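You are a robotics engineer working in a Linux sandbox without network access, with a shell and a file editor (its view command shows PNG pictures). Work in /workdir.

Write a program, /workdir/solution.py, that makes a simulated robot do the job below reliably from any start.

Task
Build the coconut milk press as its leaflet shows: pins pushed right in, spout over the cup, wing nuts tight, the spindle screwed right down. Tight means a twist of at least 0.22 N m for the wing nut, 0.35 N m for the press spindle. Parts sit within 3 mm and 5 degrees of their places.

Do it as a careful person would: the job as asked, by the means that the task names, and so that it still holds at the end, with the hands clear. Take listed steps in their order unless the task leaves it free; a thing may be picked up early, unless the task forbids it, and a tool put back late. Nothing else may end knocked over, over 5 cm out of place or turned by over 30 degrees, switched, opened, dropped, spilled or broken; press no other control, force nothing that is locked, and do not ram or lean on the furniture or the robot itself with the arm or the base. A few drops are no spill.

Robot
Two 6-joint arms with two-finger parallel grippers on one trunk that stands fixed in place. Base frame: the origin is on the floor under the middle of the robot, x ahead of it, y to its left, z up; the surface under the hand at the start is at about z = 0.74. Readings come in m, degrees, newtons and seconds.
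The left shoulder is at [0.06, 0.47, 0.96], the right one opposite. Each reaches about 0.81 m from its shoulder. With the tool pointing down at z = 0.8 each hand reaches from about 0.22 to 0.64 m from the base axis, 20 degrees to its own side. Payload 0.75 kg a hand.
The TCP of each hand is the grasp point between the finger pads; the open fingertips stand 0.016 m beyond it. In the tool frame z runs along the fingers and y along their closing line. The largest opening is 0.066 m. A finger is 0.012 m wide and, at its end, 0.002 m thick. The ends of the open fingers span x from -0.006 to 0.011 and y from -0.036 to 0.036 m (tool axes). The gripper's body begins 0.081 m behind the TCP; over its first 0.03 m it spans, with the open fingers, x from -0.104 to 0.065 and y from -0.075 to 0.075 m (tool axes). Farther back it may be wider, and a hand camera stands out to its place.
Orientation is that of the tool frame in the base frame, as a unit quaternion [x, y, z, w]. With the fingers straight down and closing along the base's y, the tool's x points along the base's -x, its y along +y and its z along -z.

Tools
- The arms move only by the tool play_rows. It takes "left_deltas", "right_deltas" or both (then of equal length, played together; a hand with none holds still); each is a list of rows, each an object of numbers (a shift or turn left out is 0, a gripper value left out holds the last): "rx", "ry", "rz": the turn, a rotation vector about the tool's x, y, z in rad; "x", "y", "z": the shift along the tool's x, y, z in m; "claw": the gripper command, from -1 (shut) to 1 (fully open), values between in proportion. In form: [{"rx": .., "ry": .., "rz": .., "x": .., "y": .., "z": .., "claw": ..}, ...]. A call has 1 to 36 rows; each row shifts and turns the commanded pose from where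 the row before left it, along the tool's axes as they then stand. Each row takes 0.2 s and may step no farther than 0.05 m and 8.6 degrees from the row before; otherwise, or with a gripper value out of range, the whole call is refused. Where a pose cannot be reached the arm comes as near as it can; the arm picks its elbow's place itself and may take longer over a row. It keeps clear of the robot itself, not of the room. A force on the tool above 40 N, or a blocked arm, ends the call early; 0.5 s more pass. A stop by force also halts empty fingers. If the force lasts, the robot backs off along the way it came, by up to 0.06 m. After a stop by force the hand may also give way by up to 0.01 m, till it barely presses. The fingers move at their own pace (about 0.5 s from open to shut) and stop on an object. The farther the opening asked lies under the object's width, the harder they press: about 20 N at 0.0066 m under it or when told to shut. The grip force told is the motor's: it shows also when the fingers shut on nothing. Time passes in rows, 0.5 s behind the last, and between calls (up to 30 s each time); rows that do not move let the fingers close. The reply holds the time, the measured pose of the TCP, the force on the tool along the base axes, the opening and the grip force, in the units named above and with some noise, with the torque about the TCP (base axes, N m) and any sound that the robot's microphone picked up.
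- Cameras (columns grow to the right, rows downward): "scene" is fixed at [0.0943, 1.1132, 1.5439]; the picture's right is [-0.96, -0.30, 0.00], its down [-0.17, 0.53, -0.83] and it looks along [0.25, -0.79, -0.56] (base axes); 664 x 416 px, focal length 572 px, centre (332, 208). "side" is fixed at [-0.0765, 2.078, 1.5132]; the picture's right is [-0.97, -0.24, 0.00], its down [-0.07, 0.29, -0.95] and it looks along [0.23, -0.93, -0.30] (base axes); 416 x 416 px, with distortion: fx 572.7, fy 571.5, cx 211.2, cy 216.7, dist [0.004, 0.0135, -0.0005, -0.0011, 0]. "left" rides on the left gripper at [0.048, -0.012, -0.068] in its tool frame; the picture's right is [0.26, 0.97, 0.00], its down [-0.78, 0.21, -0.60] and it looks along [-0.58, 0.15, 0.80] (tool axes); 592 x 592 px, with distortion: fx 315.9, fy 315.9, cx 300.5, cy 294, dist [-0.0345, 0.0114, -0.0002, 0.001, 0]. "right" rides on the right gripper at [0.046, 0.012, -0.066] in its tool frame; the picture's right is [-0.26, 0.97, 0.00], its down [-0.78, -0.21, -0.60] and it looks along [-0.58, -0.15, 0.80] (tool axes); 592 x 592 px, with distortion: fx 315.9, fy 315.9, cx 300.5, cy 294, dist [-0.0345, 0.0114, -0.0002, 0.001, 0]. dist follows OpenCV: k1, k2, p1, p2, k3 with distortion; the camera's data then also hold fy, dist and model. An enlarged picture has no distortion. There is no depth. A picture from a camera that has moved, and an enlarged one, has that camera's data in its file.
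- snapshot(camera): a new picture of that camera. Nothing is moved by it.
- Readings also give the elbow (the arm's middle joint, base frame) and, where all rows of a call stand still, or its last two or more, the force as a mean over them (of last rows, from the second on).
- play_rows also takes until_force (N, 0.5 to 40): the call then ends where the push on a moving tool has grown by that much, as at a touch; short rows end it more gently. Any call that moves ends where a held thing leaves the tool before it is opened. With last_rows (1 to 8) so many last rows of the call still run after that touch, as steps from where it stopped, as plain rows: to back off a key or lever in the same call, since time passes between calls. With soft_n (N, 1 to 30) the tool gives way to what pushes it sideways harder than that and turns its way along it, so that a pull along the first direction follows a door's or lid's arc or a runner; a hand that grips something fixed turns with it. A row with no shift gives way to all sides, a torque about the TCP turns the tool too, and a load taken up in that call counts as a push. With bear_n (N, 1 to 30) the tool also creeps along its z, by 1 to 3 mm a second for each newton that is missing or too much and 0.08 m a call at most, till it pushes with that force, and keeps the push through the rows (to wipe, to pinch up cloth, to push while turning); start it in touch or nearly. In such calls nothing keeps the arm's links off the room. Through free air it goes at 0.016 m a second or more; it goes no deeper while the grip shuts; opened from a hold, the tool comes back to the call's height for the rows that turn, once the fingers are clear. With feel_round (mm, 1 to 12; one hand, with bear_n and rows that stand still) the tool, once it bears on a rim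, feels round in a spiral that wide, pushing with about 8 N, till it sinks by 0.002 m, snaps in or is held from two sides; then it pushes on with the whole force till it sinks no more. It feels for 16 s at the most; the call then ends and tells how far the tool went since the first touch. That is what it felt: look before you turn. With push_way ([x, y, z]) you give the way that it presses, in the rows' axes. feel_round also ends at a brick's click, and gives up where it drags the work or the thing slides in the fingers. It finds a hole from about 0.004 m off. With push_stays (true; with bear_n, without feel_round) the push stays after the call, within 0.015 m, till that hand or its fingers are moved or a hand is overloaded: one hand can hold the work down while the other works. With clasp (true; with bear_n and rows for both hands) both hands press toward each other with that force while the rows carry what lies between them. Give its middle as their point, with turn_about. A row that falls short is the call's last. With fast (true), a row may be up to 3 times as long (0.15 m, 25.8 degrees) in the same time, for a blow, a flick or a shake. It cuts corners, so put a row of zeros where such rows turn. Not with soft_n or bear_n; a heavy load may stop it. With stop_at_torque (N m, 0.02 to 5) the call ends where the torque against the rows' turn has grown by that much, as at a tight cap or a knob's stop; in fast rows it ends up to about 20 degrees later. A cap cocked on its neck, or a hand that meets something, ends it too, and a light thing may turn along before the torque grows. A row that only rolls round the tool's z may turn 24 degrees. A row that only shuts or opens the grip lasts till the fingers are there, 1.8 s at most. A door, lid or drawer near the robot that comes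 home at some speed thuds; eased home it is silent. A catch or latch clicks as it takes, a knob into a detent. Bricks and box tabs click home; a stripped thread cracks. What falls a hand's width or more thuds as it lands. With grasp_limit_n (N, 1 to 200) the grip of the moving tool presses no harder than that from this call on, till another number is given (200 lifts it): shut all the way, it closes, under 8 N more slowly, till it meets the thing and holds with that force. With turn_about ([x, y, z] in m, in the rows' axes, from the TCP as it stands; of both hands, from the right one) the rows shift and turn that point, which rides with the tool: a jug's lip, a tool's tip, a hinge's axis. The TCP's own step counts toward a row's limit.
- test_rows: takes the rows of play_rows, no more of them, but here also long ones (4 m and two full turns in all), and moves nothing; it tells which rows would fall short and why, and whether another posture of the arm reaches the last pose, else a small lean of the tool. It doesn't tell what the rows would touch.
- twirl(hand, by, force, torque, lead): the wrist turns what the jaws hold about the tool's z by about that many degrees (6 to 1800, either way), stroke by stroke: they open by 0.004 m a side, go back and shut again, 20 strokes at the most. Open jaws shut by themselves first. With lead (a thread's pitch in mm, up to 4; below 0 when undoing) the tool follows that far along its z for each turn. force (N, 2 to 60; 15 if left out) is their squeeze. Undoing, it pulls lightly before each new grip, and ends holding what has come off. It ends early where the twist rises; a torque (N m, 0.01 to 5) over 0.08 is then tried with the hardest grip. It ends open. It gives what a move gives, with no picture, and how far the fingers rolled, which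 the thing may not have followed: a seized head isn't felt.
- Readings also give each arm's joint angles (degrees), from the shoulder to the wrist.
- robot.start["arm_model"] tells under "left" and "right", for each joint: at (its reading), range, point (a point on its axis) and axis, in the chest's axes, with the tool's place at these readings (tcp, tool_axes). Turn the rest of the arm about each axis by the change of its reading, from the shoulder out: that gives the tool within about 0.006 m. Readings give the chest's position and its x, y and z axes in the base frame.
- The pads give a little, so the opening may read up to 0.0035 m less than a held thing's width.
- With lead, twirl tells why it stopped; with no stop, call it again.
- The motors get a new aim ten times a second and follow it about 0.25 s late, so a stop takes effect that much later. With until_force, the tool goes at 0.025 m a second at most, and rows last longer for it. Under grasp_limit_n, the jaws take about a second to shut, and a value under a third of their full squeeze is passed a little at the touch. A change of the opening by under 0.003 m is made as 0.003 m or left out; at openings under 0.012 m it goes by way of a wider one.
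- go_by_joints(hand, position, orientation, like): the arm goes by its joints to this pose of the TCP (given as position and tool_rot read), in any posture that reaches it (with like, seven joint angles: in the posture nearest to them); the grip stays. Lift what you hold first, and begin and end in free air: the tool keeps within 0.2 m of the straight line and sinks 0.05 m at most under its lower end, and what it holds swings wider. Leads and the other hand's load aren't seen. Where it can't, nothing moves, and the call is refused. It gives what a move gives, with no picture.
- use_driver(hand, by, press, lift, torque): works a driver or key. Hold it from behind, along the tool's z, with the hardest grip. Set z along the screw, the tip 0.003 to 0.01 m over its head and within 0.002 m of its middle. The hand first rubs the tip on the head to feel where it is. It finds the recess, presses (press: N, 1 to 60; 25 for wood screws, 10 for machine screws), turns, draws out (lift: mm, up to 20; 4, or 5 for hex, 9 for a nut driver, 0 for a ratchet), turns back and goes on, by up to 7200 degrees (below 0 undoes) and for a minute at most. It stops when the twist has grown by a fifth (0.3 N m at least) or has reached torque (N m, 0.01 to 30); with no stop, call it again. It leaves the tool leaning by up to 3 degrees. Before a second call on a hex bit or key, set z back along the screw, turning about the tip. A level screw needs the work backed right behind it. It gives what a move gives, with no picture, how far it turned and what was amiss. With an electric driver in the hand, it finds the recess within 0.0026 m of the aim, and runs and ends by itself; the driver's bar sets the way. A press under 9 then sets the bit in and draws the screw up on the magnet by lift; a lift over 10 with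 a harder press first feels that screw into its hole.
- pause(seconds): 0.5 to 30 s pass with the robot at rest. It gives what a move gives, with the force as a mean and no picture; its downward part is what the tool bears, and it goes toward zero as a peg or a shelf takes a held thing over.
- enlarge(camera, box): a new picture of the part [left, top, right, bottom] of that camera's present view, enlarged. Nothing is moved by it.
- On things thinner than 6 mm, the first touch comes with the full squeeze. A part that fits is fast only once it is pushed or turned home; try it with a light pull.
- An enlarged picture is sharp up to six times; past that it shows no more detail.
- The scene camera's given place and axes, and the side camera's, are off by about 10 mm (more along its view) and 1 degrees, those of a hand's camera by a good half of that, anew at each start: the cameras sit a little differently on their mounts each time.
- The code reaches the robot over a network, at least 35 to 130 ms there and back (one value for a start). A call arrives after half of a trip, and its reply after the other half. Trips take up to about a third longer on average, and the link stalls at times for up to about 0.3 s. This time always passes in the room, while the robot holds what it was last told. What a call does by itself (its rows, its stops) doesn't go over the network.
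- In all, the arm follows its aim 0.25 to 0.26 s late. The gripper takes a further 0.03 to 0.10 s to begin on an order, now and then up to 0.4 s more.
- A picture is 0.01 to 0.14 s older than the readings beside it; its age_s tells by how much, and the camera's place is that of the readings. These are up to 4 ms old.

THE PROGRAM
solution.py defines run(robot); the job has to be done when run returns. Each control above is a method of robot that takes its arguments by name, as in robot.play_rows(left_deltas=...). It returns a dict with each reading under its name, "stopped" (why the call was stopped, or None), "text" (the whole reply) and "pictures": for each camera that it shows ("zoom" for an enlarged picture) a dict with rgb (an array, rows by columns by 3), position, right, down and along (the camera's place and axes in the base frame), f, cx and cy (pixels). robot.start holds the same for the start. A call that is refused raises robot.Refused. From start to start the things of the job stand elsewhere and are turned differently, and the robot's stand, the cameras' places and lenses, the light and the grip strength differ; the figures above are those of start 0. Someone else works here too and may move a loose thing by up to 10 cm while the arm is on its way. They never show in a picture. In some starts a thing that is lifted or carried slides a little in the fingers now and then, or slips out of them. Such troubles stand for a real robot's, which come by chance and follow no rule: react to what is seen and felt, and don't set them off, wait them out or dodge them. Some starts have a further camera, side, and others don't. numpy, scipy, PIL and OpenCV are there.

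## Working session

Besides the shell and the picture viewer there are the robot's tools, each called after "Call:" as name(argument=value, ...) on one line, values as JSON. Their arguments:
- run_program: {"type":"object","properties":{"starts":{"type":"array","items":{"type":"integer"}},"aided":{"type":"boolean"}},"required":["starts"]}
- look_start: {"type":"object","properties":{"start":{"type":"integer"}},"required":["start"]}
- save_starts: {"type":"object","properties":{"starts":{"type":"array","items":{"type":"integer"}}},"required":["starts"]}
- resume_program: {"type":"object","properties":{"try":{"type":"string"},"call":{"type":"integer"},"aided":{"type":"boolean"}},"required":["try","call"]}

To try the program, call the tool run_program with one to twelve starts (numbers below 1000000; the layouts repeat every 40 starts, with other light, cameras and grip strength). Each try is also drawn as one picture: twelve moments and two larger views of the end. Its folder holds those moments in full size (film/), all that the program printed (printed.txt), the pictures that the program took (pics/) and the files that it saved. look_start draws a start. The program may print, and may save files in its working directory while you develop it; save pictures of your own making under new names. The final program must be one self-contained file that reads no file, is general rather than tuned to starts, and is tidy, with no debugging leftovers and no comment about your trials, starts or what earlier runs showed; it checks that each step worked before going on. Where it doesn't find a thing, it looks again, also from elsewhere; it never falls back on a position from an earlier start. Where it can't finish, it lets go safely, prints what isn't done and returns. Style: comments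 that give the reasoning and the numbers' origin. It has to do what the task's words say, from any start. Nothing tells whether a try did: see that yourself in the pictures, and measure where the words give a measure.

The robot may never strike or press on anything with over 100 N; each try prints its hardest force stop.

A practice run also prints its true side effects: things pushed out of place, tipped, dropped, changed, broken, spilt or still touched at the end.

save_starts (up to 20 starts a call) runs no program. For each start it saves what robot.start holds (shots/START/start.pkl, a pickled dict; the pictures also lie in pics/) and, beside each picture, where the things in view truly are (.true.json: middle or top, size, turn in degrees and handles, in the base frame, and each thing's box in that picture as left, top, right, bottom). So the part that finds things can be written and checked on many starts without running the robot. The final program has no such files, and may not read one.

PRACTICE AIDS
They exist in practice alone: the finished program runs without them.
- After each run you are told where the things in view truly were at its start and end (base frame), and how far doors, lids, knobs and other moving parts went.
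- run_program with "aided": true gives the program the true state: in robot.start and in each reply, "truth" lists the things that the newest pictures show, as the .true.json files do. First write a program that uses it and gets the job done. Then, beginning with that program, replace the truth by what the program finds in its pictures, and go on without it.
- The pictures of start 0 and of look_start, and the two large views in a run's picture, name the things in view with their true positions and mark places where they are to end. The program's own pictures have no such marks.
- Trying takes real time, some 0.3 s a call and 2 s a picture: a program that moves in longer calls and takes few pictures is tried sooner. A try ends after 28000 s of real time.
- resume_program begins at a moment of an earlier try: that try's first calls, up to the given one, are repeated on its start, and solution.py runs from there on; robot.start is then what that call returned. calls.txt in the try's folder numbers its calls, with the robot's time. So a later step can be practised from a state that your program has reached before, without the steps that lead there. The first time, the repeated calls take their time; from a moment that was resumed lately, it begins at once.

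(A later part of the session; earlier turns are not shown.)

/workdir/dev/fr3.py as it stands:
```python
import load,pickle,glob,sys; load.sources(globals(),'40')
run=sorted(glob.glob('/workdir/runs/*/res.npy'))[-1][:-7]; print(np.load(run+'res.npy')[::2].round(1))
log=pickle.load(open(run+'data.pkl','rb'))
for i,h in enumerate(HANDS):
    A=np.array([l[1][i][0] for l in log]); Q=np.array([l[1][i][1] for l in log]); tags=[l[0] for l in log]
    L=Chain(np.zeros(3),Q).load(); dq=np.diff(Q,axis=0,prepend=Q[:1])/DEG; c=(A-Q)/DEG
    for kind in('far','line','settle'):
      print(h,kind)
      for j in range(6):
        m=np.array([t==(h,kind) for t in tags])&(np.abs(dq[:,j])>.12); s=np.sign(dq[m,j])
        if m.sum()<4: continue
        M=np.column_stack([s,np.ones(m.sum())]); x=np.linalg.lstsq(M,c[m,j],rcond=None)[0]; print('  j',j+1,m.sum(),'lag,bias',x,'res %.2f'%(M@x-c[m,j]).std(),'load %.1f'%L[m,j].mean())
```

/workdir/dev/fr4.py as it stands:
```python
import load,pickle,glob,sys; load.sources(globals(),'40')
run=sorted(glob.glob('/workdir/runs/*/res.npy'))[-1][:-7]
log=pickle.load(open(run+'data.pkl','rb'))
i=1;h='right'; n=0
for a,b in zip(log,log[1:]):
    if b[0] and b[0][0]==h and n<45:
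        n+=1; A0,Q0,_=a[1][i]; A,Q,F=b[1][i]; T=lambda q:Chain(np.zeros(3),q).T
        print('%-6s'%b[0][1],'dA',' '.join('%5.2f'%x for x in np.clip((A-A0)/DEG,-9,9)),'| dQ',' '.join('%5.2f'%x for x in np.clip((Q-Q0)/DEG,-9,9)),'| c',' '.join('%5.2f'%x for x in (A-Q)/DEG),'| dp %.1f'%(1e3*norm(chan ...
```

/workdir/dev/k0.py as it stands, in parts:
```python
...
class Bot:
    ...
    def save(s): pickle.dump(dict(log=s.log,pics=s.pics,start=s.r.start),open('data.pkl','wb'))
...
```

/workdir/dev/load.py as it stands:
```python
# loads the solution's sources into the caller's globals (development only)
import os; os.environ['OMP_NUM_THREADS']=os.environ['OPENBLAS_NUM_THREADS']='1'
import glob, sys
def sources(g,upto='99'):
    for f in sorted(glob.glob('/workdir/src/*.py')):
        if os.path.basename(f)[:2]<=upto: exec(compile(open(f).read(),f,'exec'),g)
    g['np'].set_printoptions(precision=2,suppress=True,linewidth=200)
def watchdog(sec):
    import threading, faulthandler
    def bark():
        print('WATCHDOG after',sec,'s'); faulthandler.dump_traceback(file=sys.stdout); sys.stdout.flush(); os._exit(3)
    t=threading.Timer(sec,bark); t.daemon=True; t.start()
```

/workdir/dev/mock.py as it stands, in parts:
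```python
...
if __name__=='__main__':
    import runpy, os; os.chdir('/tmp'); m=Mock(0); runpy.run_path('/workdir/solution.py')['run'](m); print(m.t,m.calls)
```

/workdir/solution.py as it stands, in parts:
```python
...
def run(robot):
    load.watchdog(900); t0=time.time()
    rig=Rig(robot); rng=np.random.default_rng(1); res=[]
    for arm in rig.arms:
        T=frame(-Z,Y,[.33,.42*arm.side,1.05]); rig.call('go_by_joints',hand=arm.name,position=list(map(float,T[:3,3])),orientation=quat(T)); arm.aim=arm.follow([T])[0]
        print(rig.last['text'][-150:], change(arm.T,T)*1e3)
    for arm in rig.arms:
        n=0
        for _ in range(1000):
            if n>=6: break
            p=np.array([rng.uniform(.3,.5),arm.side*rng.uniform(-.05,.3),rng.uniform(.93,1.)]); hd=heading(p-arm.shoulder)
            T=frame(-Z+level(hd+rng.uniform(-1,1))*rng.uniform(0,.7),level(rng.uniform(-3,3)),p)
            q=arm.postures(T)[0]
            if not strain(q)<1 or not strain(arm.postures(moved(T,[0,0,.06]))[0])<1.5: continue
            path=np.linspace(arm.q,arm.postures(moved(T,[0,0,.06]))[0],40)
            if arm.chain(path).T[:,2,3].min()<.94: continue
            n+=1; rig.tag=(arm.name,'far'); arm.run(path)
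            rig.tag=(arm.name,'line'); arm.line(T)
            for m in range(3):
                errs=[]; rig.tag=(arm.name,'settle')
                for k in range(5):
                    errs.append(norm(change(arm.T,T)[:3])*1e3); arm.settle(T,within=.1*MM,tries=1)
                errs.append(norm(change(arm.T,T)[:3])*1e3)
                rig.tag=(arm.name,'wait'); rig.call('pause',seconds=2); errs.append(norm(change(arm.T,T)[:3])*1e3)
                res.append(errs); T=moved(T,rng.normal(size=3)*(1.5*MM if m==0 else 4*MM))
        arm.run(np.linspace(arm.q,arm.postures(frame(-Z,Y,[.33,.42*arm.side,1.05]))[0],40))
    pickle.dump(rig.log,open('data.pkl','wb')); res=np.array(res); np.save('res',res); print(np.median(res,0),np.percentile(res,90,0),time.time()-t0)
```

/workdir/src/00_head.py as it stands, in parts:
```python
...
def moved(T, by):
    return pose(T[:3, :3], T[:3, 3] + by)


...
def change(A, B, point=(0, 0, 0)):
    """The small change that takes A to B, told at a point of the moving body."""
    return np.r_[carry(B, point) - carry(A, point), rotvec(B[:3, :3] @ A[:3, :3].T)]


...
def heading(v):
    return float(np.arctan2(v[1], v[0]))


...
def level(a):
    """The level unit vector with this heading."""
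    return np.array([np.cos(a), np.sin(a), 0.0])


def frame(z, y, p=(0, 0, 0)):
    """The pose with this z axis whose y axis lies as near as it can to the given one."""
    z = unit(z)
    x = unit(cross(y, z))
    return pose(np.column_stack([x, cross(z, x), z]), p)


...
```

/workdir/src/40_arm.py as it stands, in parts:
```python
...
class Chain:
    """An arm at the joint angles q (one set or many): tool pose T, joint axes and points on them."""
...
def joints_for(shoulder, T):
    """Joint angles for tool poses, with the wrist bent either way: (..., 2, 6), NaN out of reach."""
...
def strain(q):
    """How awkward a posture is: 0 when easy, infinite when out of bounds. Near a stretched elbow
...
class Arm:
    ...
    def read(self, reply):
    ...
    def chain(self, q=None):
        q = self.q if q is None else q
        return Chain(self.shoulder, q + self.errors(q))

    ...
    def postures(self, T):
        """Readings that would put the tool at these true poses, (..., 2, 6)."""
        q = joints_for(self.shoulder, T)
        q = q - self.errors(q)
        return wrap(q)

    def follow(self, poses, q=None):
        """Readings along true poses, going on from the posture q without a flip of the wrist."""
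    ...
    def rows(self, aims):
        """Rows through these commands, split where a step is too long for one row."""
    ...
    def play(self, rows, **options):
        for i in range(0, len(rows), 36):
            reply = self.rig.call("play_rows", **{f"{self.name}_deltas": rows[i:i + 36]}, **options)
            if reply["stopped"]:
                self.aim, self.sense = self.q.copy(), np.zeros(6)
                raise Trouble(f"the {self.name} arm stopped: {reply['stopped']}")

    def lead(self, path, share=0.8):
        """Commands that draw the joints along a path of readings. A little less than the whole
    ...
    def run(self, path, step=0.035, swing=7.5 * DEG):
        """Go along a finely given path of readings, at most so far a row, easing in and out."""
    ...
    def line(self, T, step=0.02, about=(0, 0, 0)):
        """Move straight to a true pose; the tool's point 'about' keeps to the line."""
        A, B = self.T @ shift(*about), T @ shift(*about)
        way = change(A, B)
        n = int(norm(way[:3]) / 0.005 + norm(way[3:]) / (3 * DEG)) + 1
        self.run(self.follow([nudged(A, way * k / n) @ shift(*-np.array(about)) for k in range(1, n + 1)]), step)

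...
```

```bash
cd /workdir; sed -i 's/^DROOP = .*/DROOP = np.array([0, 0.165, 0.15, 0.5, 0.5, 0])/; s/^LAG_BY_LOAD = .*/LAG_BY_LOAD = np.array([0, 0.1, 0.105, 0, 0, 0])/; s/^LAG = .*/LAG = np.array([0.23, 0.0, 0.0, 0.06, 0.06, 0.1])/' src/40_arm.py
python3 - <<'E'
s=open('solution.py').read()
a=s.index("    for arm in rig.arms:\n        n=0")
s=s[:a]+'''    roll=np.array([0,0,0,0,0,DEG])
    def step(arm,T,mode):
        goal=arm.follow([T])[0]; error,sense=goal-arm.q,arm.sense
        if mode=='C':
            A=Chain(arm.shoulder,arm.aim).T; A=moved(A,change(arm.T,T)[:3]*.9); o=joints_for(arm.shoulder,A); arm.play(arm.rows([o[np.abs(o-arm.aim).sum(1).argmin()]])); return
        arm.trim+=.6*np.clip(error*(error*sense>0),-DEG,DEG)
        a=arm.lead(goal[None])[0]
        arm.play(arm.rows([a] if mode=='A' else [a+2*roll,a-2*roll,a]))
    for arm in rig.arms:
        n=0
        for _ in range(1000):
            if n>=5: break
            p=np.array([rng.uniform(.3,.5),arm.side*rng.uniform(-.05,.3),rng.uniform(.95,1.)]); hd=heading(p-arm.shoulder)
            T=frame(-Z+level(hd+rng.uniform(-1.4,1.4))*rng.uniform(0,1.2),level(rng.uniform(-3,3)),p)
            q=arm.postures(T)[0]
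            if not strain(q)<1.5 or not strain(arm.postures(moved(T,[0,0,.06]))[0])<2: continue
            path=np.linspace(arm.q,arm.postures(moved(T,[0,0,.06]))[0],40)
            if arm.chain(path).T[:,2,3].min()<.94: continue
            n+=1; rig.tag=(arm.name,'far'); arm.run(path)
            rig.tag=(arm.name,'line'); arm.line(T)
            for m in 'BCB':
                errs=[]; rig.tag=(arm.name,'settle'+m); trim=arm.trim.copy()
                for k in range(6):
                    errs.append(norm(change(arm.T,T)[:3])*1e3); step(arm,T,m)
                errs.append(norm(change(arm.T,T)[:3])*1e3)
                res.append(errs); T=moved(T,rng.normal(size=3)*2*MM)
        arm.run(np.linspace(arm.q,arm.postures(frame(-Z,Y,[.33,.42*arm.side,1.05]))[0],40))
    pickle.dump(rig.log,open('data.pkl','wb')); res=np.array(res); np.save('res',res)
    for k in range(3): print(np.median(res[k::3],0),np.percentile(res[k::3],85,0))
'''
s=s.replace("        print(rig.last['text'][-150:], change(arm.T,T)*1e3)\n","")
open('solution.py','w').write(s)
E
python3 dev/mock.py
```

```text
[5.17 3.59 3.22 3.65 3.26 3.67 3.27] [7.76 6.64 4.81 6.59 4.85 6.58 4.86]
[4.11 0.41 0.04 0.   0.   0.   0.  ] [5.93 0.59 0.06 0.01 0.   0.   0.  ]
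[2.89 4.19 3.64 3.51 3.05 3.53 2.79] [4.34 7.02 4.31 4.36 7.84 4.35 7.72]
265.19999999999584 204
```

Call:
run_program(starts=[7])

```text
start 7: the program ran to its end; ended at 268 s after 204 calls; force stops 0; side effects: none; picture: runs/012_start7/film.png
truly, at the start (base frame, m): press base middle [0.432, 0.056, 0.768], turned -93.0 degrees; white milk cup middle [0.275, 0.464, 0.767], turned -144.0 degrees; drip pan middle [0.421, 0.293, 0.763], turned -167.0 degrees; press basket middle [0.558, 0.377, 0.78], turned 95.0 degrees; press plunger middle [0.583, 0.258, 0.783], turned -118.0 degrees; press post middle [0.52, -0.13, 0.831], turned -90.0 degrees; locking pin middle [0.326, -0.13, 0.755], turned -90.0 degrees; press post middle [0.52, -0.19, 0.831], turned -90.0 degrees; locking pin middle [0.326, -0.19, 0.755], turned -90.0 degrees; press crosshead middle [0.43, -0.215, 0.761], turned -90.0 degrees; wing nut middle [0.282, -0.247, 0.756], turned -15.0 degrees; wing nut middle [0.362, -0.367, 0.748], turned -41.0 degrees; press spindle middle [0.555, -0.313, 0.76], turned -16.0 degrees; press frame board middle [0.42, -0.215, 0.765], turned -90.0 degrees; press basket board middle [0.42, 0.377, 0.744], turned -90.0 degrees; press leaflet middle [0.756, 0.053, 0.873], turned -90.0 degrees
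truly, at the end (base frame, m): press base middle [0.432, 0.056, 0.768], turned -93.0 degrees; white milk cup middle [0.275, 0.464, 0.767], turned -144.0 degrees; drip pan middle [0.421, 0.293, 0.763], turned -167.0 degrees; press basket middle [0.558, 0.377, 0.78], turned 95.0 degrees; press plunger middle [0.583, 0.258, 0.783], turned -118.0 degrees; press post middle [0.52, -0.13, 0.831], turned -90.0 degrees; locking pin middle [0.326, -0.13, 0.755], turned -90.0 degrees; press post middle [0.52, -0.19, 0.831], turned -90.0 degrees; locking pin middle [0.326, -0.19, 0.755], turned -90.0 degrees; press crosshead middle [0.43, -0.215, 0.761], turned -90.0 degrees; wing nut middle [0.282, -0.247, 0.756], turned -15.0 degrees; wing nut middle [0.362, -0.367, 0.748], turned -41.0 degrees; press spindle middle [0.555, -0.313, 0.76], turned -16.0 degrees; press basket board middle [0.42, 0.377, 0.744], turned -90.0 degrees; press frame board middle [0.42, -0.215, 0.765], turned -90.0 degrees; stirrer pan middle [0.63, -0.515, 0.776], turned -90.0 degrees
[2.37 1.52 1.17 0.82 1.04 1.05 0.62] [3.87 2.07 2.04 1.97 2.29 1.42 1.26]
[4.   3.53 1.89 1.71 2.07 1.67 2.04] [4.69 5.03 3.72 2.56 2.83 3.27 2.46]
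[3.14 1.59 1.54 1.02 1.   1.02 0.77] [4.9  2.42 2.24 1.77 1.36 1.28 1.25]
```

```bash
cd /workdir; sed -i "s/('far','line','settle')/('far','settleB')/; s/print(np.load(run+'res.npy')\[::2\].round(1))//" dev/fr3.py; python3 dev/fr3.py; sed -i 's/n<45/n<30/' dev/fr4.py; python3 dev/fr4.py
```

```text
left far
  j 1 5 lag,bias [0.38 0.09] res 0.10 load 0.0
  j 2 5 lag,bias [ 0.24 -0.85] res 0.29 load 5.3
  j 3 5 lag,bias [ 0.32 -0.45] res 0.50 load 3.7
  j 4 5 lag,bias [-0.03 -0.03] res 0.14 load -0.2
  j 5 5 lag,bias [-0.03 -0.12] res 0.32 load 0.1
  j 6 5 lag,bias [0.42 0.15] res 0.15 load 0.0
left settleB
  j 1 12 lag,bias [0.26 0.07] res 0.09 load 0.0
  j 2 18 lag,bias [ 0.59 -1.11] res 0.35 load 6.0
  j 3 26 lag,bias [ 0.21 -0.52] res 0.19 load 3.6
  j 4 30 lag,bias [-0.14 -0.06] res 0.25 load -0.2
  j 5 34 lag,bias [-0.06 -0.01] res 0.16 load 0.1
  j 6 42 lag,bias [-0.11  0.43] res 0.29 load -0.0
right far
  j 1 5 lag,bias [ 0.23 -0.04] res 0.04 load 0.0
  j 2 5 lag,bias [ 0.59 -0.83] res 0.11 load 6.4
  j 3 5 lag,bias [ 0.59 -0.79] res 0.20 load 3.8
  j 4 5 lag,bias [0.29 0.16] res 0.21 load -0.1
  j 5 5 lag,bias [ 0.2  -0.06] res 0.17 load 0.2
  j 6 5 lag,bias [ 0.42 -0.04] res 0.11 load -0.0
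right settleB
  j 1 4 lag,bias [ 0.49 -0.22] res 0.09 load 0.0
  j 2 9 lag,bias [ 0.33 -0.85] res 0.12 load 6.3
  j 3 24 lag,bias [ 0.23 -0.54] res 0.16 load 3.7
  j 4 30 lag,bias [-0.13  0.07] res 0.28 load -0.0
  j 5 34 lag,bias [-0.04 -0.11] res 0.19 load 0.1
  j 6 43 lag,bias [-0.07  0.39] res 0.33 load -0.0
far    dA  9.00  9.00 -9.00 -9.00 -8.03 -9.00 | dQ  9.00  9.00 -9.00 -9.00 -8.12 -9.00 | c  0.21 -0.12 -1.51 -0.19 -0.07 -0.32 | dp 364.5
line   dA  0.00  0.84  9.00 -1.22 -9.00  4.60 | dQ -0.06  1.31  9.00 -1.13 -9.00  4.00 | c  0.27 -0.59  0.23 -0.28 -0.64  0.27 | dp 63.8
settleB dA  0.05  0.01  0.29 -0.07 -0.32  0.12 | dQ  0.02  0.03  0.57 -0.18 -0.66 -0.20 | c  0.31 -0.61 -0.05 -0.17 -0.30  0.59 | dp 1.5
settleB dA  0.04 -0.20 -0.59  0.06  0.10  0.24 | dQ  0.02  0.00 -0.01  0.11 -0.01  0.40 | c  0.33 -0.81 -0.64 -0.22 -0.19  0.43 | dp 5.6
settleB dA  0.03 -0.22 -0.08 -0.04  0.08 -0.01 | dQ  0.10 -0.00 -0.04 -0.21  0.07  0.10 | c  0.26 -1.03 -0.68 -0.06 -0.18  0.32 | dp 2.4
settleB dA -0.17 -0.18 -0.03  0.08  0.04 -0.15 | dQ  0.03 -0.02 -0.08  0.11  0.02 -0.30 | c  0.06 -1.19 -0.62 -0.09 -0.17  0.47 | dp 2.2
settleB dA -0.20  0.03  0.22  0.03  0.03  0.16 | dQ -0.00 -0.00 -0.01  0.10 -0.01  0.40 | c -0.13 -1.16 -0.39 -0.15 -0.13  0.23 | dp 2.6
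settleB dA -0.04  0.06  0.31 -0.04  0.03 -0.16 | dQ  0.01  0.02  0.09 -0.20  0.09 -0.30 | c -0.18 -1.12 -0.18  0.00 -0.19  0.37 | dp 2.8
settleC dA  0.14  0.44  0.07 -0.11 -0.41  0.35 | dQ -0.02 -0.01  0.02  0.09 -0.18  0.20 | c -0.02 -0.67 -0.12 -0.20 -0.41  0.52 | dp 4.3
settleC dA  0.12  0.35  0.20 -0.11 -0.46  0.35 | dQ -0.01  0.28 -0.03 -0.01 -0.42  0.50 | c  0.10 -0.60  0.11 -0.31 -0.46  0.37 | dp 4.2
settleC dA  0.10 -0.01  0.40 -0.09 -0.31  0.27 | dQ  0.00  0.03  0.35 -0.09 -0.38  0.20 | c  0.20 -0.64  0.16 -0.30 -0.39  0.44 | dp 2.2
settleC dA  0.11 -0.05  0.12 -0.03 -0.02  0.14 | dQ  0.00  0.01  0.02  0.00  0.01  0.10 | c  0.31 -0.70  0.26 -0.34 -0.42  0.48 | dp 1.0
settleC dA  0.11 -0.03  0.06 -0.03  0.02  0.12 | dQ  0.08  0.02  0.21 -0.02 -0.08  0.20 | c  0.34 -0.75  0.11 -0.35 -0.33  0.40 | dp 0.9
settleC dA  0.03  0.01 -0.24  0.03  0.22 -0.07 | dQ  0.09  0.01  0.03 -0.10  0.02  0.00 | c  0.27 -0.75 -0.16 -0.22 -0.13  0.32 | dp 1.2
settleB dA -0.40  0.49 -0.60  0.20  0.08 -0.74 | dQ -0.01  0.29  0.01  0.00  0.12 -0.90 | c -0.12 -0.54 -0.78 -0.02 -0.16  0.49 | dp 3.7
settleB dA -0.01 -0.82 -0.07  0.03 -0.05  0.16 | dQ  0.01 -0.00 -0.12  0.10 -0.02  0.00 | c -0.14 -1.36 -0.73 -0.08 -0.19  0.65 | dp 7.8
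settleB dA -0.01 -0.36  0.00 -0.04 -0.05  0.28 | dQ  0.00  0.00 -0.22 -0.20  0.08  0.50 | c -0.16 -1.72 -0.51  0.08 -0.33  0.43 | dp 3.3
settleB dA -0.02 -0.04  0.62  0.14 -0.08 -0.05 | dQ -0.03 -0.05  0.23  0.29 -0.15 -0.30 | c -0.15 -1.72 -0.12 -0.08 -0.26  0.68 | dp 4.1
settleB dA  0.01 -0.01 -0.07 -0.10  0.03  0.21 | dQ  0.03 -0.02  0.17 -0.09 -0.02  0.20 | c -0.16 -1.71 -0.36 -0.08 -0.21  0.69 | dp 0.7
settleB dA -0.03 -0.00 -0.55 -0.02  0.05  0.04 | dQ -0.03 -0.03 -0.00  0.09 -0.03 -0.10 | c -0.17 -1.68 -0.91 -0.20 -0.13  0.84 | dp 3.9
far    dA -9.00 -9.00  9.00  9.00  2.99 -9.00 | dQ -9.00 -9.00  9.00  9.00  2.62 -9.00 | c -0.34 -1.28 -0.48  0.35  0.24 -0.39 | dp 188.6
line   dA -0.00  3.09  8.76  0.17 -9.00 -0.41 | dQ -0.08  2.08  8.35  0.31 -9.00 -0.20 | c -0.27 -0.27 -0.06  0.22 -0.35 -0.61 | dp 66.7
settleB dA -0.06  0.11  0.02  0.04 -0.02 -0.60 | dQ -0.01  0.27  0.08 -0.00 -0.04 -1.20 | c -0.32 -0.42 -0.12  0.26 -0.33 -0.01 | dp 1.0
settleB dA -0.05 -0.76 -0.25  0.04  0.00  0.14 | dQ -0.11 -0.06  0.07  0.30 -0.29 -0.50 | c -0.26 -1.12 -0.44 -0.00 -0.03  0.64 | dp 7.3
settleB dA  0.06 -0.16 -0.36 -0.10  0.09  0.37 | dQ -0.09 -0.01  0.01 -0.10  0.02  0.60 | c -0.11 -1.27 -0.81 -0.00  0.04  0.41 | dp 3.5
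settleB dA  0.31 -0.01 -0.08 -0.08  0.17 -0.02 | dQ  0.02 -0.04 -0.08 -0.29  0.13  0.20 | c  0.18 -1.24 -0.82  0.21  0.08  0.19 | dp 2.2
settleB dA  0.06  0.22 -0.03  0.10  0.09 -0.14 | dQ  0.02  0.02 -0.02  0.21  0.48 -0.60 | c  0.21 -1.04 -0.83  0.10 -0.31  0.65 | dp 1.7
settleB dA  0.04  0.03 -0.02 -0.05 -0.10  0.16 | dQ  0.13 -0.02 -0.04 -0.13 -0.12  0.40 | c  0.13 -0.99 -0.81  0.18 -0.28  0.41 | dp 0.5
settleC dA -0.30  0.64 -0.60  0.09 -0.03 -0.34 | dQ  0.01  0.10 -0.45  0.10 -0.01  0.00 | c -0.18 -0.45 -0.96  0.17 -0.30  0.07 | dp 4.0
settleC dA -0.35  0.36  0.10  0.11 -0.44 -0.41 | dQ -0.26  0.39 -0.10  0.11 -0.29 -0.20 | c -0.26 -0.48 -0.77  0.17 -0.45 -0.14 | dp 4.0
```

```bash
cd /workdir; ls; wc -l src/*.py dev/*.py; cat src/00_head.py src/10_shape.py
```

```text
dev
mont.py
pics
runs
shots
solution.py
src
start0
tr.py
v
  130 src/00_head.py
  138 src/10_shape.py
  215 src/20_fit.py
  209 src/30_parts.py
  227 src/40_arm.py
   22 dev/c1.py
   26 dev/c2.py
   10 dev/dd.py
    0 dev/dry.py
   19 dev/fr.py
   21 dev/fr2.py
   12 dev/fr3.py
    8 dev/fr4.py
   94 dev/k0.py
   12 dev/load.py
   22 dev/m_base.py
   16 dev/m_base2.py
   15 dev/m_base3.py
   14 dev/m_base4.py
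   66 dev/m_fing.py
   15 dev/m_fing2.py
   79 dev/m_parts.py
   32 dev/meas.py
   28 dev/mock.py
 1430 total
"""Build the coconut milk press with two soft-jointed arms and their hand cameras."""
import functools
import itertools
import time

import cv2
import numpy as np
from scipy.spatial import ConvexHull

DEG = np.pi / 180
MM = 1e-3
X, Y, Z = np.eye(3)
HANDS = ("left", "right")


# ---------------------------------------------------------------- geometry
# A pose is a 4 x 4 matrix. A small change of a pose is six numbers: a shift and a rotation
# vector, both along the axes of the frame that the pose is given in.

norm = np.linalg.norm


def unit(v):
    v = np.asarray(v, float)
    return v / np.maximum(norm(v, axis=-1, keepdims=True), 1e-12)


def cross(a, b):
    """Cross product along the last axis; several times quicker than numpy's on small arrays."""
    a, b = np.asarray(a, float), np.asarray(b, float)
    return a[..., [1, 2, 0]] * b[..., [2, 0, 1]] - a[..., [2, 0, 1]] * b[..., [1, 2, 0]]


def rot(v):
    """Matrix of a rotation vector."""
    return cv2.Rodrigues(np.array(v, float))[0]


def rotvec(R):
    """Rotation vector of a matrix."""
    v = np.array([R[2, 1] - R[1, 2], R[0, 2] - R[2, 0], R[1, 0] - R[0, 1]]) / 2
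    s, c = norm(v), (np.trace(R[:3, :3]) - 1) / 2
    if c < -0.99:
        return cv2.Rodrigues(np.array(R[:3, :3]))[0].ravel()
    return v * (np.arctan2(s, c) / s) if s > 1e-12 else v


def pose(R=None, p=(0, 0, 0)):
    T = np.eye(4)
    if R is not None:
        T[:3, :3] = R
    T[:3, 3] = p
    return T


def shift(x=0.0, y=0.0, z=0.0):
    return pose(None, (x, y, z))


def turn(axis, angle):
    return pose(rot(np.asarray(axis, float) * angle))


def inv(T):
    return pose(T[:3, :3].T, -T[:3, :3].T @ T[:3, 3])


def carry(T, points):
    """Points taken out of the frame T."""
    return np.asarray(points, float) @ T[:3, :3].T + T[:3, 3]


def moved(T, by):
    return pose(T[:3, :3], T[:3, 3] + by)


def nudged(T, change, about=None):
    """T after a small change whose rotation is about a point (T's origin if none is given)."""
    about = T[:3, 3] if about is None else about
    R = rot(change[3:])
    return pose(R @ T[:3, :3], about + R @ (T[:3, 3] - about) + change[:3])


def change(A, B, point=(0, 0, 0)):
    """The small change that takes A to B, told at a point of the moving body."""
    return np.r_[carry(B, point) - carry(A, point), rotvec(B[:3, :3] @ A[:3, :3].T)]


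def between(A, B, t):
    return nudged(A, change(A, B) * t)


def angle(a, b):
    return float(np.arctan2(norm(cross(a, b)), np.dot(a, b)))


def swing(a, b):
    """The shortest rotation that takes direction a to direction b."""
    return rot(unit(cross(a, b)) * angle(a, b))


def heading(v):
    return float(np.arctan2(v[1], v[0]))


def wrap(a, period=2 * np.pi):
    return (a + period / 2) % period - period / 2


def level(a):
    """The level unit vector with this heading."""
    return np.array([np.cos(a), np.sin(a), 0.0])


def frame(z, y, p=(0, 0, 0)):
    """The pose with this z axis whose y axis lies as near as it can to the given one."""
    z = unit(z)
    x = unit(cross(y, z))
    return pose(np.column_stack([x, cross(z, x), z]), p)


def spread(shift_mm, turn_deg):
    """Covariance of a pose from standard deviations, one for all axes or one for each."""
    return np.diag(np.r_[np.ones(3) * shift_mm * MM, np.ones(3) * turn_deg * DEG] ** 2)


def turned(cov, R):
    """A pose covariance taken out of the axes R."""
    M = np.kron(np.eye(2), R[:3, :3])
    return M @ cov @ M.T


# ---------------------------------------------------------------- shapes

class Shape:
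    """A rigid thing, built in mm from convex blocks and round pieces (which may be bored).

    The solids tell what hides what and what would collide. The samples are points on the edges
    that a camera can see; one with a radius stands for the outline of a round piece or a rounded
    edge, which lies that far beside the sample, square to the line of sight.
    """

    def __init__(self, step=3.0):
        self.step = step
        self.blocks, self.rounds, self.samples, self.corners, self.paint = [], [], [], [], []

    def line(self, a, b, F=np.eye(4), radius=0.0, blur=0.0):
        """A straight edge. blur (mm) is how loosely the picture's edge is tied to it."""
        a, b = carry(F, a), carry(F, b)
        n = max(1, round(norm(b - a) / self.step))
        for t in (np.arange(n) + 0.5) / n:
            self.samples.append([*(a + (b - a) * t), *unit(b - a), radius, blur])

    def outline(self, a, b, radius, F=np.eye(4), blur=0.0):
        for side in (1, -1):
            self.line(a, b, F, side * radius, blur)

    def circle(self, r, z, F=np.eye(4), blur=0.0, arc=(0, 360)):
        span = (arc[1] - arc[0]) * DEG
        n = max(8, round(r * span / self.step))
        for a in arc[0] * DEG + (np.arange(n) + 0.5) / n * span:
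            self.samples.append([*carry(F, r * level(a) + z * Z), *(F[:3, :3] @ level(a + np.pi / 2)), 0, blur])

    def loop(self, polygon, z, F=np.eye(4), blur=0.0):
        for a, b in zip(polygon, np.roll(polygon, -1, 0)):
            self.line([*a, z], [*b, z], F, blur=blur)

    def hull(self, points, F=np.eye(4)):
        """A convex solid that has no edges of its own."""
        points = carry(F, points)
        self.blocks.append(np.unique(ConvexHull(points).equations.round(7), axis=0))
        self.corners += list(points)

    def prism(self, polygon, z0, z1, F=np.eye(4), edges="tbs", blur=0.0):
        """edges names those that show: top, bottom, sides."""
        self.hull([[*p, z] for p in polygon for z in (z0, z1)], F)
        for letter, z in (("b", z0), ("t", z1)):
            if letter in edges:
                self.loop(polygon, z, F, blur)
        if "s" in edges:
            for p in polygon:
                self.line([*p, z0], [*p, z1], F, blur=blur)

    def round(self, r, z0, z1, F=np.eye(4), bore=0.0, edges="tbs", blur=0.0):
        """edges: top, bottom, sides, and T, B for the bore's top and bottom."""
        self.rounds.append([*carry(F, z0 * Z), *F[:3, 2], z1 - z0, r, bore])
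        self.corners += [carry(F, r * level(a) + z * Z) for a in np.arange(16) * np.pi / 8 for z in (z0, z1)]
        for letter, radius, z in (("t", r, z1), ("b", r, z0), ("T", bore, z1), ("B", bore, z0)):
            if letter in edges:
                self.circle(radius, z, F, blur)
        if "s" in edges:
            self.outline(z0 * Z, z1 * Z, r, F, blur)

    def finish(self):
        """Pack everything into arrays, in metres."""
        s = np.array(self.samples).reshape(-1, 8)
        self.points, self.tangents, self.radii, self.blur = s[:, :3] * MM, s[:, 3:6], s[:, 6] * MM, s[:, 7] * MM
        faces = max([len(b) for b in self.blocks], default=1)
        self.planes = np.array([np.resize(b, (faces, 4)) for b in self.blocks]).reshape(-1, faces, 4) * [1, 1, 1, MM]
        self.tubes = np.array(self.rounds).reshape(-1, 9) * [MM, MM, MM, 1, 1, 1, MM, MM, MM]
        self.corners = np.array(self.corners) * MM
        self.middle = (self.corners.min(0) + self.corners.max(0)) / 2
        self.size = norm(self.corners - self.middle, axis=1).max()
        return self

    def gap(self, points):
        """Distance of points from the solids, below zero inside; too small rather than too big."""
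        best = np.full(len(points), np.inf)
        for planes in self.planes:
            best = np.minimum(best, (planes[:, :3] @ points.T + planes[:, 3:]).max(0))
        for t in self.tubes:
            d = points - t[:3]
            z = d @ t[3:6]
            r = np.sqrt(np.maximum(np.einsum("ij,ij->i", d, d) - z * z, 0))
            across = np.maximum(r - t[7], t[8] - r) if t[8] else r - t[7]
            best = np.minimum(best, np.maximum(across, np.maximum(-z, z - t[6])))
        return best

    def hides(self, eye, points, grow=-0.15 * MM):
        """Which points are hidden from the eye. The solids are shrunk a little by default, so
        that they don't hide their own edges."""
        rays = points - eye
        hidden = np.zeros(len(points), bool)
        with np.errstate(all="ignore"):
            if len(self.planes):
                start = (self.planes[..., :3] @ eye + self.planes[..., 3] - grow)[..., None]
                rate = self.planes[..., :3] @ rays.T
                t = -start / rate
                enter = np.where(rate < 0, t, 0).max(1)
                leave = np.where(rate >= 0, t, 1).min(1)
                hidden |= (np.minimum(leave, 1) > np.maximum(enter, 0)).any(0)
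            if len(self.tubes):
                d, axis = eye - self.tubes[:, :3], self.tubes[:, 3:6]
                length, r, bore = self.tubes[:, 6:].T[..., None]
                z, rate = (d * axis).sum(1, keepdims=True), axis @ rays.T
                a = (rays * rays).sum(1) - rate ** 2
                b = d @ rays.T - z * rate
                c = (d * d).sum(1, keepdims=True) - z * z
                t0, t1 = (-grow - z) / rate, (length + grow - z) / rate
                half = np.sqrt(b * b - a * (c - (r + grow) ** 2))
                enter = np.maximum(np.maximum(np.minimum(t0, t1), (-b - half) / a), 0)
                leave = np.minimum(np.minimum(np.maximum(t0, t1), (-b + half) / a), 1)
                half = np.sqrt(b * b - a * (c - (bore - grow) ** 2))
                through = (bore > 0) & ((-b - half) / a <= enter) & ((-b + half) / a >= leave)
                hidden |= ((leave > enter) & ~through).any(0)
        return hidden

    def edges_from(self, eye):
        """The samples as seen from the eye, and which of them the shape itself leaves in view."""
        sight = eye - self.points
        sight -= self.tangents * (sight * self.tangents).sum(1, keepdims=True)
        far = np.maximum(norm(sight, axis=1, keepdims=True), 1e-6)
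        r = self.radii[:, None]
        k = np.clip(r / far, -1, 1)
        points = self.points + r * (np.sqrt(1 - k * k) * cross(self.tangents, sight) + k * sight) / far
        return points, ~self.hides(eye, points)


def rectangle(x0, x1, y0, y1):
    return np.array([[x0, y0], [x1, y0], [x1, y1], [x0, y1]], float)


def square(half):
    return rectangle(-half, half, -half, half)


ALONG_X = turn(Y, np.pi / 2)     # frames whose z runs along the part's x or y
ALONG_Y = turn(X, -np.pi / 2)
```

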